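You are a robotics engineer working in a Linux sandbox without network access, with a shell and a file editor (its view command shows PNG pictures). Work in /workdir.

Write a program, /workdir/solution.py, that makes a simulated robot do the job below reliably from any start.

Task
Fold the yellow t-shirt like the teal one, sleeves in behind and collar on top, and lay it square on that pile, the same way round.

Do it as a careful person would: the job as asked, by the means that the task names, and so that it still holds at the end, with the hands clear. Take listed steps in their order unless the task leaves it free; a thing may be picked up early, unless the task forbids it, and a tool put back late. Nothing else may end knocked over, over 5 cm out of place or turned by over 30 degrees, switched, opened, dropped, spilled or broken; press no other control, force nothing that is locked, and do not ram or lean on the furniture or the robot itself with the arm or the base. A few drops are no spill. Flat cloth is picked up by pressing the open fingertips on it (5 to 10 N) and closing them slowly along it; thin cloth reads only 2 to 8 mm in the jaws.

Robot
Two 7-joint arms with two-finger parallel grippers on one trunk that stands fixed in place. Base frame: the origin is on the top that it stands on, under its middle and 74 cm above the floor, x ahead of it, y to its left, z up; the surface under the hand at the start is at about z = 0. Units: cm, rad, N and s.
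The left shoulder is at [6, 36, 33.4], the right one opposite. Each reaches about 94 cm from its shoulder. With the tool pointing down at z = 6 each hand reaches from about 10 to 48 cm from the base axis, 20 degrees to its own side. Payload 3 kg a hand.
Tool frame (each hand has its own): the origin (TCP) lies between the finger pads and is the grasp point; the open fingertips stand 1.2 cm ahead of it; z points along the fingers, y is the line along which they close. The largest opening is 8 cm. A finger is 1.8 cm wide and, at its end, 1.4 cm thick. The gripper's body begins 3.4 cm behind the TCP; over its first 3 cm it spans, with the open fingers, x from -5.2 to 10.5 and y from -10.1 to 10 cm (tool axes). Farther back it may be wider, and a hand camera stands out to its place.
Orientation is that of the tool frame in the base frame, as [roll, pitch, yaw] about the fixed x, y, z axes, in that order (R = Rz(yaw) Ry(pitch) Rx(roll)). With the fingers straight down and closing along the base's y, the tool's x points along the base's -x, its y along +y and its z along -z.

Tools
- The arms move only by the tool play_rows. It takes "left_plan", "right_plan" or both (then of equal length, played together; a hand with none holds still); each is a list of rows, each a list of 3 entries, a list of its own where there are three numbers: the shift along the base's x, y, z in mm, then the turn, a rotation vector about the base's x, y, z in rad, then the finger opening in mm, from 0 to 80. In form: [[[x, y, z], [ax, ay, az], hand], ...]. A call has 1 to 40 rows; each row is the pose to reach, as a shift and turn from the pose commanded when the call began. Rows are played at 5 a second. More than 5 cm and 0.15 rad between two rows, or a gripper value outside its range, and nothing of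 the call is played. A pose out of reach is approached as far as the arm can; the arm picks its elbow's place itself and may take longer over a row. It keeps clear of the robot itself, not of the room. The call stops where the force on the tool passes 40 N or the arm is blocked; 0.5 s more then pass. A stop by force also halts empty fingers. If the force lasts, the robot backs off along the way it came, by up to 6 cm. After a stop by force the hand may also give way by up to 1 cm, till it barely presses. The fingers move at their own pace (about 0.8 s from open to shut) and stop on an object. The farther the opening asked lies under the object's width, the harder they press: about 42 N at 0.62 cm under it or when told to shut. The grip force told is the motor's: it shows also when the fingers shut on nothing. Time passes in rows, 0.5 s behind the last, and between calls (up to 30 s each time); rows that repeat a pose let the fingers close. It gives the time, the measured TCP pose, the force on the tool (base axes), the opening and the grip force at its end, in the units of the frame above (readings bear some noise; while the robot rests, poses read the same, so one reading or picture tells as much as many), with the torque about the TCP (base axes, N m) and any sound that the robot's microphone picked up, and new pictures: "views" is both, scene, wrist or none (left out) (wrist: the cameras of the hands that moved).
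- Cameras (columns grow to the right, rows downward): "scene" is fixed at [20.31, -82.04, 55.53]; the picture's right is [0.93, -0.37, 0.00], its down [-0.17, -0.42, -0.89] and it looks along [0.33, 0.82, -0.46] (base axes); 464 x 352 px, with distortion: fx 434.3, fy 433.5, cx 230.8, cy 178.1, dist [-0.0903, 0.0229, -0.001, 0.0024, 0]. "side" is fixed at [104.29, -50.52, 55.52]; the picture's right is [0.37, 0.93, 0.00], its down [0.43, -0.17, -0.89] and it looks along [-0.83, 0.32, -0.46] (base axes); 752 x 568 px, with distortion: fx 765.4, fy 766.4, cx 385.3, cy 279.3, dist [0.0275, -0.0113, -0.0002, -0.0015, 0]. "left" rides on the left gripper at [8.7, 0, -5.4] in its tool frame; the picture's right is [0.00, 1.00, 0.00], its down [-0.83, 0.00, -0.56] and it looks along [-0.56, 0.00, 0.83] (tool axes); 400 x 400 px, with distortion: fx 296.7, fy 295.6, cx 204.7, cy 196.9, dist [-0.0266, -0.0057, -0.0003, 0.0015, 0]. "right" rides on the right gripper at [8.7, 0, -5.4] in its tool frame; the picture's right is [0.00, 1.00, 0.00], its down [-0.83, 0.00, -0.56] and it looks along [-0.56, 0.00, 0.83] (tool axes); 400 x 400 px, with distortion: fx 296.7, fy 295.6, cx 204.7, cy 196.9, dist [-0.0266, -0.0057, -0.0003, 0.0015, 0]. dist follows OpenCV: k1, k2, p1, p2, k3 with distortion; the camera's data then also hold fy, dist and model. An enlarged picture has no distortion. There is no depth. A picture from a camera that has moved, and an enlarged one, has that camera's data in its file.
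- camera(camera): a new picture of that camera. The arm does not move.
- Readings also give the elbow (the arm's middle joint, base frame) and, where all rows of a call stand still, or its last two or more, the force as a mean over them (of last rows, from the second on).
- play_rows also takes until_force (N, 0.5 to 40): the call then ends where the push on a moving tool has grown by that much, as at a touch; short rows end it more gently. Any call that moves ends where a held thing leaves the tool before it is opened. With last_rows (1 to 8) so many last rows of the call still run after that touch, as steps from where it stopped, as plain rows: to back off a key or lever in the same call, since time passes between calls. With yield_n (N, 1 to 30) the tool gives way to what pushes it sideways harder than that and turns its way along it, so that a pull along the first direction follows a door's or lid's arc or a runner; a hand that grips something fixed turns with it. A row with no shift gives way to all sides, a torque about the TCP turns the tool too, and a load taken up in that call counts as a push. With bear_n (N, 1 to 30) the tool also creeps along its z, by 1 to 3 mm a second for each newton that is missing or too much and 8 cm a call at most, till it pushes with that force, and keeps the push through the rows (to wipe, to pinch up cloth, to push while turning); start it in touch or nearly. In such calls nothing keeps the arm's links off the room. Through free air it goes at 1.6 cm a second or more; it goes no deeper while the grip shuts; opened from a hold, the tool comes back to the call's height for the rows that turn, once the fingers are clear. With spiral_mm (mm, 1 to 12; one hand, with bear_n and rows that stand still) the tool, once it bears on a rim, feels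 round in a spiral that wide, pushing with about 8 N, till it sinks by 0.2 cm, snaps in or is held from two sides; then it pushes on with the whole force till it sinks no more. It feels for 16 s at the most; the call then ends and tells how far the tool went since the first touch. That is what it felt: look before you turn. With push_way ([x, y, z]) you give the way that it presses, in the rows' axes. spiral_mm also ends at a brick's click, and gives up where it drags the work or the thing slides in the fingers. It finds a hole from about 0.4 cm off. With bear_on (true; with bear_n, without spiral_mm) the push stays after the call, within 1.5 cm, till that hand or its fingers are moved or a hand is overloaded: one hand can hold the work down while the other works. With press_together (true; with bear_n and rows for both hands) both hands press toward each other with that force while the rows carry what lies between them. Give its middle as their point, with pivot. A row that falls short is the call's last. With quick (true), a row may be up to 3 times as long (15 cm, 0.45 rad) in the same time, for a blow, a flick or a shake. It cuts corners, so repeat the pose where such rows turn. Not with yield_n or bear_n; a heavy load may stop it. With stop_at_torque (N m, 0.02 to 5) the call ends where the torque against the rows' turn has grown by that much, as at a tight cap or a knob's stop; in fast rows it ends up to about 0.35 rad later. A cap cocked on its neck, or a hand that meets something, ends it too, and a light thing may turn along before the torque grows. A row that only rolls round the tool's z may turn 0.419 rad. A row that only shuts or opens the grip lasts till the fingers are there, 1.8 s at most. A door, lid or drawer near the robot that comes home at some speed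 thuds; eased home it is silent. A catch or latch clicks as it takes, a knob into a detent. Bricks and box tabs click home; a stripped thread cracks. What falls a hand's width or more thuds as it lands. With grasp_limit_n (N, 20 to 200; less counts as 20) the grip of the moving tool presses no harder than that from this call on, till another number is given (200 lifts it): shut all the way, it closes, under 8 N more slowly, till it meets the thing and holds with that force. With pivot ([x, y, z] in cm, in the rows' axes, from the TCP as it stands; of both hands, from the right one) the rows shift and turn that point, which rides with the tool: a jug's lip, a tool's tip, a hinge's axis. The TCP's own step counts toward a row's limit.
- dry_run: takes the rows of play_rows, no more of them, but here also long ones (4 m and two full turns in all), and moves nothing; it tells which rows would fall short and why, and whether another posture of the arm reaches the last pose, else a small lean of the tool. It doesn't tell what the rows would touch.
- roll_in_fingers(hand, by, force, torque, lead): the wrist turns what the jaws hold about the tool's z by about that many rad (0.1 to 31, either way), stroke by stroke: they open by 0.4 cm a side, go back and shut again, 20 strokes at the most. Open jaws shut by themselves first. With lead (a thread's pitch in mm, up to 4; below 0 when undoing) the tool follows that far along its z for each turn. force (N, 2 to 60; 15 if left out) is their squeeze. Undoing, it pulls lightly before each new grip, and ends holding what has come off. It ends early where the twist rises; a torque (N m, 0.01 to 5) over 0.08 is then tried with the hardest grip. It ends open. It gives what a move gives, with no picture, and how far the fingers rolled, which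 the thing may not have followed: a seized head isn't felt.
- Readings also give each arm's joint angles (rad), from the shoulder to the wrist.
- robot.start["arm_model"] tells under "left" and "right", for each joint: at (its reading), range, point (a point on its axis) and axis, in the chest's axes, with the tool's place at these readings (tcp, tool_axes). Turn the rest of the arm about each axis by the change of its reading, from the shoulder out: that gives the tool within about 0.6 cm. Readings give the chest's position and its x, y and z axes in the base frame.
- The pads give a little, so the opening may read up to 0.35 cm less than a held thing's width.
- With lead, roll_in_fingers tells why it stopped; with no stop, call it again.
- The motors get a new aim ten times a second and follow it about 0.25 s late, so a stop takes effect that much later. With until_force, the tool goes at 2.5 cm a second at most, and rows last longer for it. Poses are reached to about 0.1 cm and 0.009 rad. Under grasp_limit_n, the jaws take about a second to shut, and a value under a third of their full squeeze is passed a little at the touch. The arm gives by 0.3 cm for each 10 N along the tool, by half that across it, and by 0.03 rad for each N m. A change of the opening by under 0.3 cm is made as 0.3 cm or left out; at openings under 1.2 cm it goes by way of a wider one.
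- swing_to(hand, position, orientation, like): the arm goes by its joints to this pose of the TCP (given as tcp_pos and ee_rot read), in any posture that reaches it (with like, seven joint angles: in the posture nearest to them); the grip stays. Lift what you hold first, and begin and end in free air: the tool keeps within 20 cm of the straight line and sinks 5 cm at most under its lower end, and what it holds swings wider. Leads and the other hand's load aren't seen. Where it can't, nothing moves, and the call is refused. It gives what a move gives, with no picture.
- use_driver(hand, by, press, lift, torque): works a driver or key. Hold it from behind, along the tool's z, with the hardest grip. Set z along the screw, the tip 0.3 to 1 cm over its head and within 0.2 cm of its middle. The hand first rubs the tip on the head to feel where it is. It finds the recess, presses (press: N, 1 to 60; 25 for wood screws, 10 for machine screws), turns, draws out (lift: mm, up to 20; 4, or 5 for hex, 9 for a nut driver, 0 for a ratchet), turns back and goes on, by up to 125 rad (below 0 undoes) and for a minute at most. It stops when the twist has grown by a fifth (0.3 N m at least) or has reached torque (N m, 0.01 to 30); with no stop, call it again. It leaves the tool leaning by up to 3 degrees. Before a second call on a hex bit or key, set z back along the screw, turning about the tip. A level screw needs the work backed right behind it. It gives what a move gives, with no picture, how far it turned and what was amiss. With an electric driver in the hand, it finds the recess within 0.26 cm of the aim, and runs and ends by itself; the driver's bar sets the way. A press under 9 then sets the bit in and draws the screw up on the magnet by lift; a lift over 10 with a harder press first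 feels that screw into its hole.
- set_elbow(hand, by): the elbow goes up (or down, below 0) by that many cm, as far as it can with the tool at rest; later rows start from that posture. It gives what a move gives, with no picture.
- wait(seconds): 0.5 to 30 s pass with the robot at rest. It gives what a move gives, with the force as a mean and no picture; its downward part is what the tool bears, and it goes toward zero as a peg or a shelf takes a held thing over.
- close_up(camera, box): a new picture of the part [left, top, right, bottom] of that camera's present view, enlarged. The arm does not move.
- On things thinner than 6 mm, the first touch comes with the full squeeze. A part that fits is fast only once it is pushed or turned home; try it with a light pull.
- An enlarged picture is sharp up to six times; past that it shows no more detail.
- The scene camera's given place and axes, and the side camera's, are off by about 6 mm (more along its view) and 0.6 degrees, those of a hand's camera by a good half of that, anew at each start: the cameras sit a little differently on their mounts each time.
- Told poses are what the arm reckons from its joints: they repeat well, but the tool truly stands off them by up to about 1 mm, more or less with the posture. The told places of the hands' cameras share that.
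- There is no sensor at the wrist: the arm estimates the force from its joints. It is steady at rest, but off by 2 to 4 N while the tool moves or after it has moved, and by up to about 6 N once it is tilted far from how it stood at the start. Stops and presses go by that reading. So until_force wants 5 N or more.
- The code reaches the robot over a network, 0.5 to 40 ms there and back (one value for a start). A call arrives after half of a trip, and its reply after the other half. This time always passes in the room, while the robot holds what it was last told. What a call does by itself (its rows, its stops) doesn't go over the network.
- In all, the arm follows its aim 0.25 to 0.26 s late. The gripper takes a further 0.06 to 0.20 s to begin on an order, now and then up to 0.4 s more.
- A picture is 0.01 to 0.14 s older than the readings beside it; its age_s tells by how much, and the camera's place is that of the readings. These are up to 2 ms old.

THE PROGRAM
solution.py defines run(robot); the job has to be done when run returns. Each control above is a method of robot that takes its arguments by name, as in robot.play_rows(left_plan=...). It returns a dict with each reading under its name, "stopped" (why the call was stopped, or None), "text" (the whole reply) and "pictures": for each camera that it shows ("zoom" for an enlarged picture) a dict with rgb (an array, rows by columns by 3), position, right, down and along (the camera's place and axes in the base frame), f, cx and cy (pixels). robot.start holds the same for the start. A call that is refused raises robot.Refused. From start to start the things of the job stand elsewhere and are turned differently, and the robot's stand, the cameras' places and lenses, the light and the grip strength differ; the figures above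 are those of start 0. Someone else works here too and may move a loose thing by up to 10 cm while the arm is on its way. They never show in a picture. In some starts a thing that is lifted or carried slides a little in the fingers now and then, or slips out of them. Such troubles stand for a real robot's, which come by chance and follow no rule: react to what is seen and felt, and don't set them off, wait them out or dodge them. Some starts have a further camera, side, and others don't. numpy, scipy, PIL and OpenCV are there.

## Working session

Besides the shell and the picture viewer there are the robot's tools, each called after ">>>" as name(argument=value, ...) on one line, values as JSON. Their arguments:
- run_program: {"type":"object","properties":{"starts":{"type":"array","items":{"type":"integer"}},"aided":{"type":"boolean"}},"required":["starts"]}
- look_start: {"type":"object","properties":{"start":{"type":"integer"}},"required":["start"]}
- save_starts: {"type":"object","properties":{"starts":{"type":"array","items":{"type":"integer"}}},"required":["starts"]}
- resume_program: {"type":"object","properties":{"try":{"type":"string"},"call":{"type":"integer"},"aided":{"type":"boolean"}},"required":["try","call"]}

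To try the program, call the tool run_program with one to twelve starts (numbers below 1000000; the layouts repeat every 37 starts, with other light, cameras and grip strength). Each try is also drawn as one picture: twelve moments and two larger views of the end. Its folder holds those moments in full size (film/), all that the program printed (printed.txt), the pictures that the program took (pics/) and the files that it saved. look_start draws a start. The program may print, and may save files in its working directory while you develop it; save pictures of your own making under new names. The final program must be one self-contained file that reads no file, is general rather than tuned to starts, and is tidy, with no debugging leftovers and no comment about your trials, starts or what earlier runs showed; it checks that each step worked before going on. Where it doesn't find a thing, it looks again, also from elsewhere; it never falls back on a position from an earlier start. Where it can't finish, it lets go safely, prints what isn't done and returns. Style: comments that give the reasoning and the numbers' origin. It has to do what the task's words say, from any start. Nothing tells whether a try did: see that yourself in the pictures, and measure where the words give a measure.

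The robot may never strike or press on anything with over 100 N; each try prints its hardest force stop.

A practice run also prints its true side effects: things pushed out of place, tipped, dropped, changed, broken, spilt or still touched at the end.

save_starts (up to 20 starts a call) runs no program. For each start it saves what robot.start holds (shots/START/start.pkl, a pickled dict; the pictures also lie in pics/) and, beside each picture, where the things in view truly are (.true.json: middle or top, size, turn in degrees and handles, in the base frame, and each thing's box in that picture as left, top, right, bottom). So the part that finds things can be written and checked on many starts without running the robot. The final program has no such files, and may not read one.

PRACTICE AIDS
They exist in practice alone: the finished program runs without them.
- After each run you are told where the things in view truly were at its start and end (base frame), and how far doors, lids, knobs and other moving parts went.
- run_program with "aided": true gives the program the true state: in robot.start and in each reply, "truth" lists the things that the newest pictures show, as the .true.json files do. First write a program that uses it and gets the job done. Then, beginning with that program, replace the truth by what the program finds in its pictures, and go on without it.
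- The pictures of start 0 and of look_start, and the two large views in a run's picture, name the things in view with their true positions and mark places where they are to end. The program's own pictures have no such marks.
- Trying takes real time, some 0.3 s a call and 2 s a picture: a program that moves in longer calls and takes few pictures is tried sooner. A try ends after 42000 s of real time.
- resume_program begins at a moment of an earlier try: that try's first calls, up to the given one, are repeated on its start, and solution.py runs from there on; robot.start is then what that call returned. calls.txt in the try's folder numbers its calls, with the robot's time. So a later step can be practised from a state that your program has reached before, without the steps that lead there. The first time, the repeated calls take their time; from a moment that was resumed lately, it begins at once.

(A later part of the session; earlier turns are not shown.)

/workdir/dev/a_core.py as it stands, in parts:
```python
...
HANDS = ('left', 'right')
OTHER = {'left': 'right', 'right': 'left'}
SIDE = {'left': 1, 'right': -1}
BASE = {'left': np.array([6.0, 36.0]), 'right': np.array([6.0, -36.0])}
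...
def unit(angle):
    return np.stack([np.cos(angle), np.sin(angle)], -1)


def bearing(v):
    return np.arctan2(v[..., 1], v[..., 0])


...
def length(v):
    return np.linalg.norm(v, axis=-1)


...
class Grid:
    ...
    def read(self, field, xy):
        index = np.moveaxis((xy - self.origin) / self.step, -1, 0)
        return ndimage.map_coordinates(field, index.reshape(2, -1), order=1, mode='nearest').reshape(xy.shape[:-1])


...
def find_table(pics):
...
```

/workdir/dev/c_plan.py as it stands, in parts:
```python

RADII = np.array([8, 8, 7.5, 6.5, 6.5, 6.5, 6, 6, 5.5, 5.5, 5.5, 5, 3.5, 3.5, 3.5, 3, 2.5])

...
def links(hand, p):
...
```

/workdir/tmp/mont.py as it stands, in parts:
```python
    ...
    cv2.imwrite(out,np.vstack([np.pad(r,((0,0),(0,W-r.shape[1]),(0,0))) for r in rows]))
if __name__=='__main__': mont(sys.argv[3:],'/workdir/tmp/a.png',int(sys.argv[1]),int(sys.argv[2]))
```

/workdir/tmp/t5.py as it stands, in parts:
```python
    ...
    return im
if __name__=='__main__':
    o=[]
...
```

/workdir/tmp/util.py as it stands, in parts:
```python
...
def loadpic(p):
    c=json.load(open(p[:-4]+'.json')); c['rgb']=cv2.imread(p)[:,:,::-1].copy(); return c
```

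>>> run_program(starts=[21,58,95,132,169,206])

```text
start 21: the program ran to its end; ended at 9 s after 151 calls; force stops 0; side effects: none; picture: runs/009_start21/film.png
truly, at the start (base frame, cm): yellow t-shirt middle [21.5, 14.1, 2.8], its own corners (two of the hem, then the upper outer ends) [[28.0, 13.6, 0.2], [23.4, 21.6, 0.2], [19.9, 23.6, 0.1], [27.4, 6.9, 0.1]], the middle of its top edge [11.3, 14.1, 0.2], 21% lying open; folded teal t-shirt middle [48.4, 26.8, 3.1], turned 94.0 degrees; folded white t-shirt middle [48.4, 26.2, 1.0], turned 92.0 degrees
truly, at the end (base frame, cm): yellow t-shirt middle [21.5, 14.1, 2.8], its own corners (two of the hem, then the upper outer ends) [[28.0, 13.6, 0.2], [23.4, 21.6, 0.2], [19.9, 23.6, 0.1], [27.4, 6.9, 0.1]], the middle of its top edge [11.3, 14.1, 0.2], 21% lying open; folded teal t-shirt middle [48.4, 26.8, 3.1], turned 94.0 degrees; folded white t-shirt middle [48.4, 26.2, 1.0], turned 92.0 degrees

start 58: the program ran to its end; ended at 7 s after 151 calls; force stops 0; side effects: none; picture: runs/009_start58/film.png
truly, at the start (base frame, cm): yellow t-shirt middle [21.5, 14.1, 2.8], its own corners (two of the hem, then the upper outer ends) [[28.0, 13.6, 0.2], [23.4, 21.6, 0.2], [19.9, 23.6, 0.1], [27.4, 6.9, 0.1]], the middle of its top edge [11.3, 14.1, 0.2], 21% lying open; folded teal t-shirt middle [48.4, 26.8, 3.1], turned 94.0 degrees; folded white t-shirt middle [48.4, 26.2, 1.0], turned 92.0 degrees
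truly, at the end (base frame, cm): yellow t-shirt middle [21.5, 14.1, 2.8], its own corners (two of the hem, then the upper outer ends) [[28.0, 13.6, 0.2], [23.4, 21.6, 0.2], [19.9, 23.6, 0.1], [27.4, 6.9, 0.1]], the middle of its top edge [11.3, 14.1, 0.2], 21% lying open; folded teal t-shirt middle [48.4, 26.8, 3.1], turned 94.0 degrees; folded white t-shirt middle [48.4, 26.2, 1.0], turned 92.0 degrees

start 95: the program ran to its end; ended at 8 s after 151 calls; force stops 0; side effects: none; picture: runs/009_start95/film.png
truly, at the start (base frame, cm): yellow t-shirt middle [21.5, 14.1, 2.8], its own corners (two of the hem, then the upper outer ends) [[28.0, 13.6, 0.2], [23.4, 21.6, 0.2], [19.9, 23.6, 0.1], [27.4, 6.9, 0.1]], the middle of its top edge [11.3, 14.1, 0.2], 21% lying open; folded teal t-shirt middle [48.4, 26.8, 3.1], turned 94.0 degrees; folded white t-shirt middle [48.4, 26.2, 1.0], turned 92.0 degrees
truly, at the end (base frame, cm): yellow t-shirt middle [21.5, 14.1, 2.8], its own corners (two of the hem, then the upper outer ends) [[28.0, 13.6, 0.2], [23.4, 21.6, 0.2], [19.9, 23.6, 0.1], [27.4, 6.9, 0.1]], the middle of its top edge [11.3, 14.1, 0.2], 21% lying open; folded teal t-shirt middle [48.4, 26.8, 3.1], turned 94.0 degrees; folded white t-shirt middle [48.4, 26.2, 1.0], turned 92.0 degrees

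start 132: the program ran to its end; ended at 7 s after 151 calls; force stops 0; side effects: none; picture: runs/009_start132/film.png
truly, at the start (base frame, cm): yellow t-shirt middle [21.5, 14.1, 2.8], its own corners (two of the hem, then the upper outer ends) [[28.0, 13.6, 0.2], [23.4, 21.6, 0.2], [19.9, 23.6, 0.1], [27.4, 6.9, 0.1]], the middle of its top edge [11.3, 14.1, 0.2], 21% lying open; folded teal t-shirt middle [48.4, 26.8, 3.1], turned 94.0 degrees; folded white t-shirt middle [48.4, 26.2, 1.0], turned 92.0 degrees
truly, at the end (base frame, cm): yellow t-shirt middle [21.5, 14.1, 2.8], its own corners (two of the hem, then the upper outer ends) [[28.0, 13.6, 0.2], [23.4, 21.6, 0.2], [19.9, 23.6, 0.1], [27.4, 6.9, 0.1]], the middle of its top edge [11.3, 14.1, 0.2], 21% lying open; folded teal t-shirt middle [48.4, 26.8, 3.1], turned 94.0 degrees; folded white t-shirt middle [48.4, 26.2, 1.0], turned 92.0 degrees

start 169: the program ran to its end; ended at 9 s after 151 calls; force stops 0; side effects: none; picture: runs/009_start169/film.png
truly, at the start (base frame, cm): yellow t-shirt middle [21.5, 14.1, 2.8], its own corners (two of the hem, then the upper outer ends) [[28.0, 13.6, 0.2], [23.4, 21.6, 0.2], [19.9, 23.6, 0.1], [27.4, 6.9, 0.1]], the middle of its top edge [11.3, 14.1, 0.2], 21% lying open; folded teal t-shirt middle [48.4, 26.8, 3.1], turned 94.0 degrees; folded white t-shirt middle [48.4, 26.2, 1.0], turned 92.0 degrees
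truly, at the end (base frame, cm): yellow t-shirt middle [21.5, 14.1, 2.8], its own corners (two of the hem, then the upper outer ends) [[28.0, 13.6, 0.2], [23.4, 21.6, 0.2], [19.9, 23.6, 0.1], [27.4, 6.9, 0.1]], the middle of its top edge [11.3, 14.1, 0.2], 21% lying open; folded teal t-shirt middle [48.4, 26.8, 3.1], turned 94.0 degrees; folded white t-shirt middle [48.4, 26.2, 1.0], turned 92.0 degrees

start 206: the program ran to its end; ended at 6 s after 151 calls; force stops 0; side effects: none; picture: runs/009_start206/film.png
truly, at the start (base frame, cm): yellow t-shirt middle [21.5, 14.1, 2.8], its own corners (two of the hem, then the upper outer ends) [[28.0, 13.6, 0.2], [23.4, 21.6, 0.2], [19.9, 23.6, 0.1], [27.4, 6.9, 0.1]], the middle of its top edge [11.3, 14.1, 0.2], 21% lying open; folded teal t-shirt middle [48.4, 26.8, 3.1], turned 94.0 degrees; folded white t-shirt middle [48.4, 26.2, 1.0], turned 92.0 degrees
truly, at the end (base frame, cm): yellow t-shirt middle [21.5, 14.1, 2.8], its own corners (two of the hem, then the upper outer ends) [[28.0, 13.6, 0.2], [23.4, 21.6, 0.2], [19.9, 23.6, 0.1], [27.4, 6.9, 0.1]], the middle of its top edge [11.3, 14.1, 0.2], 21% lying open; folded teal t-shirt middle [48.4, 26.8, 3.1], turned 94.0 degrees; folded white t-shirt middle [48.4, 26.2, 1.0], turned 92.0 degrees
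```

```bash
cd /workdir && cat runs/009_start21/log.txt | cut -c1-600; cat > tmp/t7.py <<'EOF'
import sys,pickle,glob,re,collections
exec(open('dev/a_core.py').read()+open('dev/b_arms.py').read()+open('dev/c_plan.py').read())
D=[x for f in glob.glob('runs/009_*/dry.pkl') for x in pickle.load(open(f,'rb'))]
rows=[]
for paths,text in D:
    S={h:links(h,np.array(paths[h])) for h in HANDS}
    G=(length(S['left'][0][:,:,None]-S['right'][0][:,None])-RADII[:,None]-RADII)
    gap=G.min(); gi=np.unravel_index(G.argmin(),G.shape)[1:]
    P=np.stack([length(S[h][0][...,:2])-RADII for h in HANDS]); post=P.min()-4; pi=np.unravel_index(P.argmin(),P.shape)[-1]
    near=min((S[h][1]-20).min() for h in HANDS); far=min((72-S[h][1]).min() for h in HANDS)
    O=np.stack([length(S[h][0][:,10:,None]-S[h][0][:,None,:3])-RADII[10:,None]-RADII[:3] for h in HANDS]); own=O.min()
    yaw=min(2.86-abs(np.array(paths[h])[:,3]-bearing(np.array(paths[h])[:,:2]-BASE[h])+SIDE[h]*0.785).max() for h in HANDS)
    why=set(re.findall(r'row \d+: ([^;(]*)',text))
    rows.append((gap,post,near,far,own,yaw*10,why,gi,pi,paths))
print(collections.Counter(tuple(sorted(r[6])) for r in rows).most_common(14))
names=['gap','post','near','far','own','yaw']
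for k,n in enumerate(names):
    print(n,end=': ')
    for lo in range(-4,7):
        sel=[r for r in rows if lo<=r[k]<lo+1 and all(r[j]>2.5 for j in range(6) if j!=k)]
        print(f'{lo}:{sum(bool(r[6]) for r in sel)}/{len(sel)}',end=' ')
    print()
for r in rows:
    if r[6] and min(r[:6])>0.5: print(np.round(r[:6],1),r[6],tuple(map(int,r[7])),r[8],[np.round(r[9][h][-1][:6],1).tolist() for h in HANDS])
EOF
python3 tmp/t7.py | cut -c1-260 | head -70
```

```text
m1 t=3.7 real=9 rows=15 l:[38.0, 17.9, 35.0, -1.6, 0.0, 0.0] F[-0.6, -0.7, 0.8] w0.0 r:[38.0, -18.0, 35.0, 1.6, -0.0, -0.0] F[0.6, -0.3, -0.9] w0.0  
dict_keys(['stopped', 'text', 'every row is in reach', 'pictures']) every row is in reach
dict_keys(['stopped', 'text', 'left hand would fall short', 'pictures']) left hand would fall short: row 7, 8 (row 7: the arm would meet the other arm; short by 3.7 cm and 0.227 rad; no clear posture reaches the last pose from here; it does with the tool turned by [-0.454, 0.262, 0.0] rad about the base axes)
[((), 547), (('the arm would meet the other arm',), 218), (("the arm would meet the robot's body",), 57), (('the arm is stretched',), 40), (('joint 2, 4 at its end ',), 9), (('the arm would meet the other arm', "the arm would meet the robot's body"), 9), (('jo
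gap: -4:36/53 -3:33/53 -2:22/37 -1:22/65 0:8/37 1:18/45 2:3/28 3:4/28 4:0/6 5:0/3 6:0/2 
post: -4:0/6 -3:1/3 -2:0/5 -1:1/8 0:0/8 1:0/7 2:0/4 3:0/7 4:0/2 5:0/3 6:0/3 
near: -4:13/14 -3:8/21 -2:1/11 -1:0/17 0:1/22 1:0/16 2:0/25 3:1/11 4:0/3 5:0/7 6:0/2 
far: -4:8/8 -3:9/9 -2:4/4 -1:3/4 0:0/4 1:1/10 2:0/2 3:0/9 4:0/1 5:0/2 6:0/2 
own: -4:0/0 -3:0/0 -2:0/0 -1:0/0 0:0/0 1:0/0 2:1/1 3:1/2 4:0/1 5:0/2 6:0/1 
yaw: -4:0/0 -3:1/4 -2:0/5 -1:0/3 0:0/2 1:0/3 2:0/1 3:0/0 4:0/4 5:1/5 6:0/5 
[ 1.6  4.7 16.   9.9 21.4 17.8] {'the arm would meet the other arm'} (12, 4) 7 [[20.3, -21.6, 45.0, -1.2, 0.0, -0.0], [65.7, -29.5, 45.0, 2.0, -0.1, 0.2]]
[ 2.5  8.6  8.  17.7  1.6  5.7] {'joint 2 at its end '} (7, 11) 7 [[4.9, 38.2, 45.0, -1.0, 0.0, -0.0], [33.5, 21.7, 45.0, 3.6, 0.5, 0.3]]
[ 1.  15.7 14.5 20.  21.1 12.6] {'the arm would meet the other arm'} (10, 9) 5 [[34.3, -2.5, 1.5, -0.9, -0.3, 0.4], [64.2, -16.5, 1.5, 2.7, 0.3, -0.1]]
[ 3.5  8.5 12.8 22.2 21.2 12.2] {'the arm would meet the other arm'} (10, 8) 7 [[30.8, -20.0, 25.0, -0.5, 0.2, -0.1], [44.1, -27.0, 25.0, 2.7, -0.0, 0.0]]
[ 1.  15.2 16.4  4.7 21.6  9.3] {'the arm would meet the other arm'} (10, 9) 5 [[49.3, -25.2, 25.0, -0.9, 0.0, -0.0], [58.1, -37.4, 25.0, 2.7, -0.0, 0.0]]
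[ 1.6  4.7  6.8 13.1 18.3  4.7] {'the arm would meet the other arm'} (14, 12) 6 [[32.4, -23.4, 10.0, -2.6, 0.5, 0.3], [41.4, -37.8, 10.0, 3.1, -0.0, 0.0]]
[ 1.9  9.2 13.1 17.4 17.  19.3] {'the arm would meet the other arm'} (10, 9) 12 [[23.4, 2.3, 45.0, -1.0, 0.1, -0.2], [38.7, -5.1, 45.0, 1.7, 0.1, -0.5]]
[ 1.2 13.9  5.8 27.3 20.7 19.5] {'the arm would meet the other arm'} (12, 14) 7 [[29.5, -4.7, 10.0, -0.9, -0.2, 0.2], [38.5, -16.7, 10.0, 1.2, 0.1, 0.2]]
[ 1.9  8.3 11.5 17.  20.9 10.1] {'the arm would meet the other arm'} (10, 8) 6 [[30.1, -27.2, 25.0, -0.9, 0.1, -0.2], [43.7, -33.5, 25.0, 2.7, -0.0, 0.0]]
[ 0.7 19.  14.  18.3 20.5 12. ] {'the arm would meet the other arm'} (10, 9) 7 [[40.4, -0.6, 25.0, -0.6, 0.0, -0.0], [57.3, -2.7, 25.0, 3.0, -0.0, 0.0]]
[ 1.2  4.5  1.9 24.6 14.3  4.7] {"the arm would meet the robot's body"} (12, 1) 7 [[8.3, -19.1, 10.0, 0.1, -0.5, -0.0], [38.3, -32.9, 10.0, 1.1, 0.1, 0.2]]
[22.8 13.2  6.  25.4  2.3  2.6] {'joint 2 at its end '} (12, 14) 12 [[25.2, -5.7, 45.0, -2.2, -0.2, -0.2], [5.3, -32.1, 45.0, -0.1, 0.2, -0.0]]
[ 2.  20.4 11.9 24.3 18.  18.4] {'the arm would meet the other arm'} (10, 10) 6 [[35.2, 8.7, 25.0, -0.6, 0.0, -0.0], [46.1, 1.5, 25.0, 2.6, -0.0, 0.0]]
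[24.8  8.8  7.4 29.5  3.9 18.1] {'joint 2 at its end '} (10, 11) 9 [[24.7, 12.2, 45.0, -2.0, 0.2, 0.5], [3.9, -28.8, 45.0, 1.6, -0.0, 0.2]]
[ 3.2 11.4  4.  13.1  8.7 18.7] {'the arm would meet the other arm'} (13, 14) 5 [[36.7, -23.1, 1.5, -1.9, -0.0, -0.0], [31.2, -39.2, 1.5, -0.3, -0.3, 0.1]]
[ 1.1 14.8 15.1 11.7 21.3 26. ] {'the arm would meet the other arm'} (13, 14) 5 [[43.1, -20.7, 25.0, -1.7, -0.0, -0.0], [47.7, -32.9, 25.0, 0.9, 0.0, 0.0]]
[ 1.4 16.8 14.  23.3 22.  12.8] {'the arm would meet the other arm'} (10, 9) 5 [[41.7, -9.0, 10.0, -0.4, 0.0, -0.0], [57.4, -15.5, 10.0, 2.7, -0.0, 0.0]]
[ 0.7 17.9 16.9  9.9 23.2  1.7] {'the arm would meet the other arm'} (10, 9) 5 [[52.2, -16.2, 25.0, 1.1, 0.0, 0.0], [67.1, -24.5, 25.0, 2.6, -0.0, 0.0]]
[ 2.9 11.3 14.7 29.8 18.2  5.9] {'the arm would meet the other arm'} (10, 9) 15 [[23.4, -9.1, 25.0, 0.3, -0.3, -0.1], [40.0, -12.8, 25.0, 2.9, -0.2, 0.1]]
[ 3.2 21.2 17.1  9.4 23.4  7.5] {'the arm would meet the other arm'} (12, 13) 6 [[52.0, 2.7, 45.0, 0.7, 0.2, 0.2], [62.8, -10.3, 45.0, 2.3, -0.0, 0.0]]
[ 1.5  3.1 15.1 23.3 18.4 12.9] {'the arm would meet the other arm'} (10, 8) 15 [[16.7, -6.4, 45.0, -0.5, 0.0, -0.0], [29.6, -14.1, 45.0, 1.0, -0.3, -0.5]]
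[ 1.  17.9 10.2 14.8 17.1 21.8] {'the arm would meet the other arm'} (10, 10) 5 [[37.5, 17.3, 25.0, -0.6, 0.0, -0.0], [51.1, 7.0, 25.0, 2.0, 0.1, -0.3]]
[ 1.2  5.1  9.  16.8 10.4  0.6] {'the arm would meet the other arm'} (12, 14) 15 [[15.5, 14.5, 45.0, 0.9, 0.2, 0.2], [28.4, 12.7, 45.0, 3.0, -0.0, 0.0]]
[ 1.1 15.8 16.1 22.7 21.8 20.1] {'the arm would meet the other arm'} (10, 9) 7 [[38.0, 2.2, 25.0, -1.5, -0.0, 0.5], [47.5, -11.9, 25.0, 2.2, -0.1, 0.2]]
[ 4.   1.7  1.1 39.7 11.5 13.7] {'the arm would meet the other arm'} (10, 10) 14 [[19.0, 11.2, 1.5, -2.0, -0.0, -0.0], [13.0, -2.6, 1.5, 0.7, 0.0, 0.0]]
[ 1.2 21.7 15.6 15.4 23.3 22.5] {'the arm would meet the other arm'} (12, 14) 4 [[53.6, -2.5, 10.0, -0.9, 0.2, -0.2], [56.8, -17.1, 10.0, 0.8, -0.4, -0.4]]
[ 1.4  8.1 13.2 19.3 13.9 19.5] {'the arm would meet the other arm'} (10, 8) 7 [[26.7, -20.3, 25.0, -1.1, 0.0, -0.0], [33.6, -33.7, 25.0, 0.5, -0.5, -0.3]]
[ 1.3 14.8 16.  19.4 20.8 13. ] {'the arm would meet the other arm'} (10, 9) 7 [[32.7, -6.7, 45.0, -0.2, 0.0, -0.0], [49.2, -10.7, 45.0, 2.4, -0.0, 0.0]]
[ 4.9 17.4 17.5  1.5 22.5 18.6] {'the arm would meet the other arm'} (10, 9) 5 [[49.4, -11.8, 45.0, -1.2, -0.1, 0.3], [55.8, -27.5, 45.0, 2.0, -0.1, 0.2]]
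[ 1.7 13.  15.8 19.1 21.1  3.8] {'the arm would meet the other arm'} (14, 12) 6 [[35.1, -16.8, 25.0, -1.2, 0.0, -0.0], [48.4, -27.4, 25.0, 3.5, -0.2, -0.1]]
[ 1.7 10.3 14.5 22.7 20.6 11.5] {'the arm would meet the other arm'} (10, 8) 7 [[29.4, -15.5, 25.0, -0.7, 0.0, -0.0], [44.0, -18.8, 25.0, 2.9, -0.2, 0.1]]
[ 2.4 15.9 15.7  6.5 21.4 13.3] {'the arm would meet the other arm'} (12, 14) 5 [[49.8, -22.6, 25.0, -0.2, 0.0, -0.0], [54.7, -34.6, 25.0, 2.0, -0.1, 0.2]]
[ 0.7 10.9  2.5 11.5 12.1 20.2] {'the arm would meet the other arm'} (12, 14) 5 [[36.4, -25.1, 1.5, -1.1, 0.0, -0.0], [36.7, -40.1, 1.5, 0.0, 0.0, 0.0]]
[ 3.8 13.5 16.3 19.9 21.7 21.1] {'the arm would meet the other arm'} (10, 9) 8 [[30.3, -7.4, 45.0, -1.1, 0.0, -0.0], [44.3, -17.0, 45.0, 1.5, 0.0, 0.0]]
[ 2.  15.7  6.1  1.8 16.4 22.1] {'the arm would meet the other arm'} (10, 10) 4 [[51.9, -28.2, 10.0, -2.3, -0.0, -0.0], [43.7, -38.2, 10.0, 1.4, 0.0, 0.0]]
[ 1.2 22.4 11.9  6.7 20.5 25.8] {'the arm would meet the other arm'} (14, 14) 4 [[51.9, 14.4, 1.5, -1.5, 0.0, -0.0], [65.1, 7.1, 1.5, 1.6, -0.0, 0.0]]
[ 1.   0.9  4.2 31.9 10.2 10. ] {'the arm would meet the other arm'} (12, 14) 12 [[10.7, 6.6, 25.0, -0.3, 0.0, -0.0], [22.1, -6.0, 25.0, 1.3, -0.1, -0.5]]
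[0.9 5.6 6.5 5.6 5.5 5.2] {'the arm would meet the other arm'} (12, 14) 7 [[10.7, 24.2, 45.0, 0.4, 0.2, 0.1], [25.6, 22.2, 45.0, 2.0, 0.1, -0.3]]
[ 1.4 15.9 14.6  4.4 21.7 21.4] {'the arm would meet the other arm'} (10, 9) 4 [[50.6, -24.9, 1.5, -1.0, 0.0, -0.0], [58.7, -37.5, 1.5, 1.1, 0.0, 0.0]]
[ 0.6 20.7 17.1 11.2 21.2 16.6] {'the arm would meet the other arm'} (10, 9) 7 [[36.3, 16.8, 45.0, -1.1, -0.2, 0.5], [63.1, -2.6, 45.0, 2.5, 0.4, -0.3]]
[ 1.7 14.2 14.7 22.9 20.9  9.5] {'the arm would meet the other arm'} (10, 8) 7 [[35.6, -11.9, 25.0, -1.7, -0.0, -0.0], [68.3, -16.7, 25.0, 3.0, 0.5, -0.1]]
[ 1.  12.6 16.2 19.2 21.6 15.5] {'the arm would meet the other arm'} (10, 9) 8 [[29.3, -8.9, 45.0, -0.6, 0.0, -0.0], [40.2, -15.9, 45.0, 2.1, -0.0, 0.0]]
```

```bash
cd /workdir && cat > tmp/t8.py <<'EOF'
import sys,pickle,glob,re,collections
exec(open('dev/a_core.py').read()+open('dev/b_arms.py').read()+open('dev/c_plan.py').read())
D=[x for f in glob.glob('runs/009_*/dry.pkl') for x in pickle.load(open(f,'rb'))]
G=[];y=[];P=[];yp=[]
for paths,text in D:
    S={h:links(h,np.array(paths[h])) for h in HANDS}
    why=set(re.findall(r'row \d+: ([^;(]*)',text))
    if why<= {'the arm would meet the other arm'}:
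        G.append(length(S['left'][0][:,:,None]-S['right'][0][:,None]).min(0)); y.append(bool(why))
    if why<= {"the arm would meet the robot's body"}:
        post=np.min([length(S[h][0][...,:2]).min(0) for h in HANDS],0)
        own=np.min([length(S[h][0][:,10:,None]-S[h][0][:,None,:3]).min(0) for h in HANDS],0)
        oth=np.min([length(S[h][0][:,10:,None]-S[OTHER[h]][0][:,None,:3]).min(0) for h in HANDS],0)
        P.append((post,own,oth,min(S[h][1].min() for h in HANDS))); yp.append(bool(why))
G=np.array(G);y=np.array(y)
def loss(r):
    g=(G-r[:,None]-r).min((1,2)); return np.logaddexp(0,np.where(y,g,-g)).sum()+0.5*((r-RADII)**2).sum()+20*(r[12]-r[14])**2
r=optimize.minimize(loss,RADII,method='Powell').x; print(np.round(r,1).tolist())
g=(G-r[:,None]-r).min((1,2))
print([f'{lo}:{y[(g>=lo)&(g<lo+1)].sum()}/{((g>=lo)&(g<lo+1)).sum()}' for lo in range(-5,6)])
yp=np.array(yp)
post=np.array([(p[0]-r).min() for p in P]); own=np.array([(p[1]-r[10:,None]-r[:3]).min() for p in P]); oth=np.array([(p[2]-r[10:,None]-r[:3]).min() for p in P]); near=np.array([p[3] for p in P])
for a in np.round(np.c_[post,own,oth,near][yp],1).tolist(): print(a,end=' ')
print()
for n,g in (('post',post),('own',own),('near',near-20)): print(n,[f'{lo}:{yp[(g>=lo)&(g<lo+1)].sum()}/{((g>=lo)&(g<lo+1)).sum()}' for lo in range(-4,8)])
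EOF
python3 tmp/t8.py
```

```text
[9.0, 8.1, 8.1, 7.3, 6.5, 6.6, 5.4, 5.7, 6.9, 6.6, 5.2, 4.7, 1.4, 3.7, 1.5, 2.2, 5.9]
['-5:15/17', '-4:26/30', '-3:38/44', '-2:33/42', '-1:27/57', '0:34/101', '1:21/97', '2:13/59', '3:5/48', '4:4/32', '5:2/26']
[5.1, 8.9, 5.4, 16.6] [12.4, 5.4, 14.1, 18.3] [25.5, 4.6, 47.4, 16.6] [14.2, 13.3, 14.3, 17.9] [13.3, 1.4, 17.8, 16.9] [6.8, 0.6, 30.6, 16.9] [19.8, 1.7, 28.9, 18.2] [9.8, 21.1, 8.4, 37.2] [11.0, 5.3, 9.2, 18.6] [13.6, -0.3, 11.7, 17.7] [9.4, 6.7, 33.9, 17.3] [24.2, 10.0, 38.0, 16.8] [23.6, 0.3, 38.9, 18.6] [-0.7, 9.7, 5.9, 31.5] [4.4, 12.9, 25.3, 17.5] [1.9, 11.9, 18.3, 24.2] [10.4, 6.6, 13.5, 17.1] [1.8, 11.1, 19.5, 17.6] [1.7, 8.9, 11.9, 18.8] [3.5, 10.9, 9.0, 17.5] [1.6, 10.0, -0.4, 19.1] [8.9, 16.2, 2.5, 21.9] [6.7, 10.4, 28.1, 18.9] [4.4, 11.6, 24.2, 17.7] [4.3, 5.2, 32.2, 19.6] [9.0, 1.7, 37.4, 17.6] [8.0, 1.2, 21.9, 18.8] [6.8, 11.7, -1.8, 22.9] [8.6, 2.8, 31.8, 16.4] [0.9, 11.8, 19.9, 20.9] [2.7, 8.6, 14.2, 19.5] [-0.3, 13.3, 12.0, 20.6] [10.4, 6.4, 12.6, 18.5] [16.8, 12.3, 25.9, 16.9] [21.7, 8.2, 26.3, 16.2] [6.5, 10.8, -2.9, 19.8] [14.6, 4.8, 34.5, 17.0] [5.1, 14.9, 10.5, 25.4] [5.8, 7.8, 28.3, 25.4] [5.4, 10.5, 23.9, 19.8] [7.3, 13.1, 7.4, 17.8] [-0.1, 9.5, 20.5, 17.3] [3.0, 17.9, -1.2, 24.6] [11.2, 3.8, 29.3, 16.0] [3.4, 13.3, 18.5, 19.7] [6.3, 4.3, 34.4, 16.6] [19.7, 6.5, 19.7, 16.5] [6.2, 14.5, -1.3, 23.5] [9.5, 9.5, 23.4, 16.5] [23.7, 8.3, 37.3, 17.0] [12.6, -1.4, 22.1, 16.8] [0.0, 7.8, 3.4, 20.6] [20.4, 8.5, 26.2, 20.1] [13.3, 11.8, 19.1, 16.3] [3.9, 11.3, 2.6, 20.9] [18.6, 4.8, 36.2, 17.2] [14.2, 4.5, 16.3, 16.1] 
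post ['-4:0/0', '-3:0/0', '-2:0/2', '-1:3/6', '0:2/5', '1:4/18', '2:2/14', '3:3/9', '4:3/15', '5:4/21', '6:6/19', '7:1/8']
own ['-4:0/0', '-3:0/1', '-2:1/1', '-1:1/5', '0:2/7', '1:4/5', '2:1/2', '3:1/5', '4:5/14', '5:3/8', '6:4/19', '7:2/17']
near ['-4:16/18', '-3:13/30', '-2:8/19', '-1:6/31', '0:5/34', '1:1/34', '2:1/43', '3:1/34', '4:2/14', '5:2/18', '6:0/17', '7:0/24']
```

```bash
cd /workdir && cat > tmp/t9.py <<'EOF'
import sys,pickle,glob,json
exec(open('dev/a_core.py').read())
sys.path.insert(0,'tmp'); import util
out={}
for s in range(37):
    d=pickle.load(open(f'shots/{s}/start.pkl','rb')); pics=list(d['pictures'].values())
    f=glob.glob(f'runs/00[68]_start{s}/pics/001_*.png')
    if f: pics=[util.loadpic(x) for x in f]+[p for k,p in d['pictures'].items() if k in('scene','side')]
    w,e=find_table(pics)
    th={}
    for f2 in glob.glob(f'shots/{s}/pics/*.true.json'):
        for t in json.load(open(f2))['things']: th[t['name']]=t
    teal=th['folded teal t-shirt']; y=th['yellow t-shirt']
    out[s]=dict(ways=w,edges=e,pile=teal['centre'][:2],collar=np.radians(teal['yaw']+90),heap=y)
    print(s,bool(f),np.round(np.degrees(bearing(w[0]))),e,teal['centre'][:2],teal['yaw']+90,y['centre'][:2])
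pickle.dump(out,open('tmp/layouts.pkl','wb'))
EOF
python3 tmp/t9.py
```

```text
0 True 45.0 [40. 39. 29. 77.] [27.4, -47.6] 43.0 [46.7, -24.5]
1 True 44.0 [68. 28. 51. 39.] [50.1, 17.4] 143.0 [27.6, 32.4]
2 True 45.0 [58. 29. 63. 40.] [43.6, 10.8] 133.0 [25.2, 30.7]
3 True 45.0 [40. 42. 30. 78.] [33.9, -52.0] 42.0 [49.6, -27.9]
4 True 44.0 [40. 52. 30. 68.] [26.1, -46.5] 46.0 [37.7, -17.4]
5 True 44.0 [83. 35. 42. 34.] [57.5, 30.2] 140.0 [32.6, 47.5]
6 True 45.0 [82. 34. 33. 34.] [58.5, 31.6] 138.0 [32.5, 49.1]
7 True 46.0 [39. 42. 30. 78.] [28.9, -46.3] 49.0 [46.3, -26.9]
8 True 44.0 [68. 30. 52. 38.] [46.7, 14.3] 141.0 [28.3, 37.1]
9 True 45.0 [39. 46. 30. 77.] [32.4, -50.9] 44.0 [45.4, -25.2]
10 True 45.0 [82. 35. 39. 34.] [52.2, 26.6] 145.0 [36.5, 50.5]
11 True 46.0 [39. 52. 30. 68.] [25.7, -44.3] 44.0 [43.7, -23.0]
12 True 45.0 [35. 17. 35. 83.] [28.5, -54.9] 45.0 [49.7, -33.0]
13 True 45.0 [62. 32. 58. 40.] [45.7, 11.0] 139.0 [30.2, 34.6]
14 True 45.0 [40. 48. 30. 68.] [28.8, -48.5] 48.0 [44.5, -19.6]
15 True 45.0 [34. 28. 35. 83.] [31.2, -57.4] 53.0 [46.6, -35.2]
16 False 45.0 [68. 28. 47. 40.] [48.5, 16.6] 136.0 [27.8, 33.8]
17 True 45.0 [40. 53. 29. 68.] [25.7, -44.5] 48.0 [42.2, -18.7]
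18 True 45.0 [39. 50. 29. 68.] [25.7, -44.0] 47.0 [39.7, -16.6]
19 True 45.0 [40. 52. 28. 68.] [27.0, -46.5] 45.0 [45.4, -22.0]
20 False 45.0 [39. 42. 30. 77.] [25.9, -45.5] 45.0 [50.2, -25.8]
21 True 0.0 [65. 45.  1. 73.] [48.4, 26.8] 184.0 [21.5, 14.1]
22 False 45.0 [40. 50. 29. 68.] [26.9, -45.7] 47.0 [46.7, -26.9]
23 False 45.0 [68. 29. 16. 40.] [49.2, 17.6] 142.0 [33.4, 34.7]
24 False 44.0 [40. 17. 28. 68.] [26.9, -47.5] 49.0 [40.5, -18.7]
25 False 28.0 [117.   0.  13.  69.] [34.8, -52.2] 50.0 [48.9, -31.8]
26 False 46.0 [39. 40. 28. 78.] [33.7, -53.5] 45.0 [49.5, -26.8]
27 False 44.0 [40. 35. 28. 78.] [28.1, -49.0] 47.0 [47.8, -24.8]
28 False 45.0 [41. 39. 28. 77.] [29.2, -49.1] 52.0 [46.0, -23.9]
29 False 46.0 [38. 39. 31. 78.] [28.6, -46.8] 53.0 [47.8, -29.4]
30 False 44.0 [35. 41. 32. 72.] [24.3, -51.0] 43.0 [39.8, -28.3]
31 True 45.0 [35. 45. 33. 75.] [24.1, -49.0] 51.0 [36.8, -24.4]
32 False 45.0 [40. 15. 31. 68.] [27.9, -47.4] 41.0 [46.5, -25.6]
33 False 46.0 [40. 41. 30. 78.] [29.0, -47.3] 51.0 [46.5, -24.9]
34 False 45.0 [68. 33. 48. 34.] [44.2, 18.1] 139.0 [26.8, 39.0]
35 False 46.0 [34. 45. 34. 73.] [22.8, -51.0] 47.0 [38.8, -27.5]
36 False 46.0 [39. 28. 31. 69.] [26.3, -44.9] 48.0 [38.5, -21.2]
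```

```bash
cd /workdir && python3 - <<'EOF'
s=open('dev/c_plan.py').read()
s=s.replace("RADII = np.array([8, 8, 7.5, 6.5, 6.5, 6.5, 6, 6, 5.5, 5.5, 5.5, 5, 3.5, 3.5, 3.5, 3, 2.5])","""RADII = np.array([9, 8, 8, 7, 6.5, 6.5, 6, 6, 7, 7, 6, 5, 3.5, 4, 3.5, 3, 2.5])
TWISTS = (0, -0.5, 0.5, -1.0, 1.0, -1.57, 1.57)
TILTS = np.array([0, 0.25, -0.3, -0.55])
PILE_HALF = np.array([11.45, 9.45])
PILE_TOP = 4.2""")
s+='''

def worry(margin):
    return np.exp(-np.maximum(margin, -8) / 1.2)


class Room:
    def __init__(self, ways, edges, pile, collar):
        self.ways, self.edges, self.pile, self.collar = ways, edges, np.asarray(pile), collar

    def inside_edge(self, xy):
        return (self.edges - xy @ self.ways.T).min(-1)

    def off_pile(self, xy, z=0):
        beyond = abs((xy - self.pile) @ unit(self.collar + np.array([0, np.pi / 2])).T) - PILE_HALF
        beyond = np.concatenate([beyond, (0 * beyond[..., 0] + np.where(z > PILE_TOP, z - PILE_TOP, -99))[..., None]], -1)
        return length(beyond.clip(0)) + beyond.max(-1).clip(max=0)

    def off_robot(self, xy):
        return np.minimum.reduce([length(xy) - 5.5] + [length(xy - BASE[h]) - 9 for h in HANDS])

    def free(self, xy):
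        return np.minimum.reduce([self.inside_edge(xy), self.off_pile(xy), self.off_robot(xy)])

    def arm_cost(self, hand, poses, on_pile):
        spheres, span = links(hand, poses)
        margins = [span - 20, 72 - span,
                   10 * (2.86 - abs(poses[..., 3] - bearing(poses[..., :2] - BASE[hand]) + SIDE[hand] * 0.785)),
                   (length(spheres[..., :2]) - RADII).min(-1) - 2,
                   (length(spheres[..., 10:, None, :] - spheres[..., None, :3, :]) - RADII[10:, None] - RADII[:3]).min((-1, -2))]
        if not on_pile:
            margins.append((self.off_pile(spheres[..., 12:, :2], spheres[..., 12:, 2]) - RADII[12:]).min(-1) - 0.5)
        return spheres.astype(np.float32), worry(np.array(margins)).sum(0)

    def plan(self, tracks, twists=TWISTS, on_pile=False, twist_cost=0.15):
        poses, spheres, cost = {}, {}, {}
        for hand, track in tracks.items():
            track = np.asarray(track, float)
            if track.shape[1] == 7:
                poses[hand], extra = track[:, None, None], 0
            else:
                yaw = np.unwrap(track[:, 3])[:, None] + twists
                yaw -= 2 * np.pi * np.rint((yaw - bearing(track[:, :2] - BASE[hand])[:, None] + SIDE[hand] * 0.785).mean(0) / (2 * np.pi))
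                p = poses[hand] = np.zeros((*yaw.shape, len(TILTS), 7))
                p[..., :3], p[..., 3] = track[:, None, None, :3], yaw[..., None]
                p[..., 4:6] = unit(p[..., 3]) * TILTS[:, None]
                extra = twist_cost * np.abs(twists)[:, None] + 0.2 * abs(TILTS)
            spheres[hand], cost[hand] = self.arm_cost(hand, poses[hand], on_pile)
            cost[hand] = cost[hand] + extra
        a, b = (spheres[h].reshape(len(spheres[h]), -1, 3) for h in HANDS)
        apart = np.sqrt(abs((a * a).sum(-1)[:, :, None] + (b * b).sum(-1)[:, None] - 2 * a @ b.transpose(0, 2, 1)))
        apart = apart.reshape(-1, *spheres['left'].shape[1:4], *spheres['right'].shape[1:4])
        radii = RADII.astype(np.float32)
        gap = ((apart - radii[:, None, None, None]).min(3) - radii).min(-1)
        total = worry(gap) + cost['left'][..., None, None] + cost['right'][:, None, None]
        each = total.min((2, 4))
        overall = (each.mean(0) + each.max(0)) / 2
        i, j = np.unravel_index(overall.argmin(), overall.shape)
        chosen = total[:, i, :, j]
        ti, tj = np.unravel_index(chosen.reshape(len(chosen), -1).argmin(1), chosen.shape[1:])
        every = np.arange(len(chosen))
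        pick = lambda h, twist, tilt: poses[h][every % len(poses[h]), twist, tilt]
        return overall[i, j], dict(left=pick('left', i, ti), right=pick('right', j, tj))
'''
open('dev/c_plan.py','w').write(s)
EOF
cat > dev/d_shirt.py <<'EOF'


FOLD = 9.45
SLEEVE = np.array([23.0, -11.3])
HEM = np.array([15.3, -41.8])
HALF_OUTLINE = np.array([(5.3, 0), (14, -4), (24, -11), (20, -18.5), (15.8, -16.5), (16.3, -43)])


class Frame:
    def __init__(self, origin, angle, sign):
        self.origin, self.angle, self.sign = np.asarray(origin, float), angle, sign
        self.axes = np.array([sign * unit(angle - np.pi / 2), unit(angle)])

    def __call__(self, points):
        return self.origin + np.asarray(points, float) @ self.axes

    def local(self, xy):
        return (xy - self.origin) @ self.axes.T


def facing(first, a, b):
    """Tracks for two hands at points a and b (rows of x, y, z); hand `first` is at a."""
    a, b = np.asarray(a, float), np.asarray(b, float)
    way = bearing(b - a)
    return {first: np.c_[a, way], OTHER[first]: np.c_[b, way + np.pi]}


def lift(frame, rows):
    rows = np.asarray(rows, float)
    return np.c_[frame(rows[:, :2]), rows[:, 2]]


def lay_track(frame, fold=True):
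    out = []
    for (x, y), drop in ((SLEEVE, 0), (HEM, 7)):
        flap = x - FOLD
        rows = [(x - 50, y, 49 - drop), (x - 28, y, 27 - drop * 0.6), (x - 9, y, 8)]
        if fold:
            rows += [(x - 0.3 * flap, y, 1.5 + 0.5 * flap), (FOLD, y, 1.5 + 0.85 * flap), (FOLD - flap, y, 2.5)]
        else:
            rows += [(x, y, 2.2)]
        out.append(lift(frame, rows))
    return out


def far_track(frame):
    return [lift(frame, [(-x, y, 1.5), (-FOLD, y, 1.5 + 0.85 * (x - FOLD)), (x - 2 * FOLD, y, 2.5)]) for x, y in (SLEEVE, HEM)]


def half_track(frame):
    return [lift(frame, [(x, -2, 1.5), (x, -12, 15), (x, -22, 20), (x, -33, 15), (x, -43, 3)]) for x in (7.8, -7.8)]


def berths(room, count=60):
    grid = np.stack(np.meshgrid(np.arange(12, 56, 2.0), np.arange(-36, 37, 2.0)), -1).reshape(-1, 2)
    grid = grid[room.free(grid) > FOLD]
    panel = np.array([(x, y) for x in (-FOLD, FOLD) for y in np.linspace(-21.5, 21.5, 9)] + [(0, 21.5), (0, -21.5)])
    mid = [0, 21.5]
    flap = np.array([(-16.3, y) for y in np.linspace(-43, -5, 7)] + [(-21, -18)]) + mid
    far = np.array([SLEEVE, HEM]) * [-1, 1] + mid
    near = np.array([(x - 0.3 * (x - FOLD), y) for x, y in (SLEEVE, HEM)]) + mid
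    ends = np.array([(x, y) for x in (-7.8, 7.8) for y in (-21.5, 19.5)])
    found = []
    for angle in np.radians(np.arange(0, 360, 10)):
        for sign in (1, -1):
            axes = Frame((0, 0), angle, sign).axes
            at = lambda points: grid[:, None] + points @ axes
            hands = at(np.r_[far, near, ends])
            cost = (worry(room.free(at(panel)).min(1) - 0.5) + 0.3 * worry(room.free(at(flap)).min(1) / 3)
                    + worry(room.free(at(far)).min(1) - 1) + 0.3 * worry(room.off_pile(at(np.r_[far, ends])).min(1) / 2 - 2)
                    + worry(room.off_robot(hands).min(1) - 7))
            found += [(cost[i], Frame(grid[i] + 21.5 * axes[1], angle, sign)) for i in np.argsort(cost)[:2]]
    found.sort(key=lambda f: f[0])
    rated = []
    for cost, frame in found[:count]:
        parts = []
        for track in (lay_track, far_track, half_track):
            a, b = track(frame)
            lead = (a - b)[0] / length((a - b)[0])
            parts.append(min((room.plan(facing(h, a, b), TWISTS)[0], h) for h in HANDS if lead[1] * SIDE[h] > -0.4))
        rated.append((cost + sum(p[0] for p in parts), frame, cost, parts))
    return sorted(rated, key=lambda r: r[0])
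EOF
cat > tmp/t10.py <<'EOF'
import sys,pickle,time
exec(''.join(open(f'dev/{n}.py').read() for n in ('a_core','b_arms','c_plan','d_shirt')))
L=pickle.load(open('tmp/layouts.pkl','rb'))
L[25].update(ways=L[26]['ways'],edges=L[26]['edges'])
def room_of(s):
    l=L[s]; e=l['edges'].copy()
    if s==21: e[2]=5
    elif l['pile'][1]<0: e[1]=120-e[3]
    else: e[2]=120-e[0]
    return Room(l['ways'],e,l['pile'],l['collar'])
def draw(room,frames,lab):
    g=np.stack(np.meshgrid(np.arange(75,-15,-0.25),np.arange(55,-70,-0.25),indexing='ij'),-1)
    im=np.zeros((*g.shape[:2],3),np.uint8); im[room.inside_edge(g)>0]=(80,120,80); im[room.off_pile(g)<0]=(160,160,0); im[room.off_robot(g)<0]=230
    px=lambda p:np.int32(np.c_[(55-p[:,1])*4,(75-p[:,0])*4])
    for f,c in zip(frames,[(0,255,255),(0,100,255),(255,0,255)]):
        o=np.r_[HALF_OUTLINE*[-1,1],[(FOLD,-43),(FOLD,-2),(5.3,0)]]
        cv2.polylines(im,[px(f(o))],True,c,2)
    cv2.putText(im,lab,(5,15),0,0.5,(255,255,255)); return im
if __name__=='__main__':
    ims=[]
    for s in map(int,sys.argv[1:]):
        room=room_of(s); t=time.time(); B=berths(room); t=time.time()-t
        # best of the other chirality
        other=[b for b in B if (b[1].sign*SIDE[b[3][0][1]])!=(B[0][1].sign*SIDE[B[0][3][0][1]])][:1]
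        for b in B[:1]+other: print(s,round(t,1),round(b[0],2),round(b[2],2),[(round(float(c),2),h[0]) for c,h in b[3]],b[1]([0,-21.5]).round(),round(np.degrees(b[1].angle)),b[1].sign)
        ims.append(draw(room,[b[1] for b in B[:1]+other],str(s)))
    cv2.imwrite('tmp/a.png',np.vstack([np.hstack(ims[i:i+3]) for i in range(0,len(ims),3)]))
EOF
python3 tmp/t10.py 2 13 8 1 6 21 0 12 18 31 35 26
```

```text
2 2.6 4.2 1.55 [(0.41, 'r'), (1.27, 'r'), (0.97, 'r')] [20. -2.] 280 -1
2 2.6 4.91 2.11 [(1.09, 'r'), (0.75, 'r'), (0.97, 'l')] [20. -2.] 280 1
13 2.9 3.39 1.29 [(0.29, 'r'), (0.95, 'r'), (0.86, 'r')] [22.  0.] 280 -1
13 2.9 5.14 1.56 [(1.75, 'r'), (0.44, 'r'), (1.38, 'l')] [18.  0.] 280 1
8 3.2 4.51 1.92 [(0.31, 'r'), (1.22, 'r'), (1.06, 'r')] [20.  0.] 280 -1
8 3.2 4.96 1.4 [(1.75, 'r'), (0.42, 'r'), (1.38, 'l')] [18.  0.] 280 1
1 3.2 3.69 1.3 [(0.21, 'l'), (0.77, 'l'), (1.41, 'l')] [24.  4.] 90 1
1 3.2 3.99 1.38 [(1.31, 'r'), (0.28, 'r'), (1.02, 'l')] [20.  0.] 280 1
6 3.1 1.54 0.52 [(0.28, 'r'), (0.32, 'r'), (0.42, 'r')] [34.  6.] 230 -1
6 3.1 3.92 2.5 [(0.45, 'r'), (0.25, 'l'), (0.72, 'r')] [34.  8.] 30 1
21 3.4 0.41 0.11 [(0.12, 'l'), (0.11, 'l'), (0.08, 'l')] [38. -4.] 150 1
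21 3.4 0.53 0.06 [(0.23, 'l'), (0.04, 'r'), (0.2, 'l')] [38.  0.] 0 -1
0 3.0 0.28 0.06 [(0.07, 'l'), (0.1, 'l'), (0.06, 'l')] [40. -6.] 140 1
0 3.0 1.29 0.2 [(0.63, 'r'), (0.08, 'r'), (0.37, 'r')] [ 34. -18.] 320 1
12 3.0 0.75 0.12 [(0.23, 'l'), (0.34, 'l'), (0.06, 'l')] [36. -8.] 130 1
12 3.0 2.09 0.29 [(0.69, 'r'), (0.06, 'r'), (1.06, 'r')] [ 34. -22.] 310 1
18 2.4 0.53 0.08 [(0.12, 'l'), (0.27, 'l'), (0.06, 'l')] [38. -6.] 140 1
18 2.4 1.31 0.78 [(0.19, 'l'), (0.02, 'l'), (0.32, 'r')] [ 40. -18.] 150 -1
31 2.6 0.71 0.27 [(0.19, 'l'), (0.2, 'l'), (0.06, 'l')] [38. -8.] 140 1
31 2.6 2.24 0.48 [(1.01, 'r'), (0.05, 'r'), (0.7, 'r')] [ 32. -20.] 320 1
35 2.6 0.69 0.27 [(0.19, 'l'), (0.17, 'l'), (0.06, 'l')] [38. -8.] 140 1
35 2.6 1.89 0.37 [(0.77, 'l'), (0.55, 'r'), (0.2, 'l')] [ 36. -12.] 330 -1
26 2.8 0.44 0.05 [(0.12, 'l'), (0.21, 'l'), (0.06, 'l')] [38. -6.] 140 1
26 2.8 1.03 0.29 [(0.39, 'l'), (0.25, 'r'), (0.09, 'l')] [38. -8.] 330 -1
```

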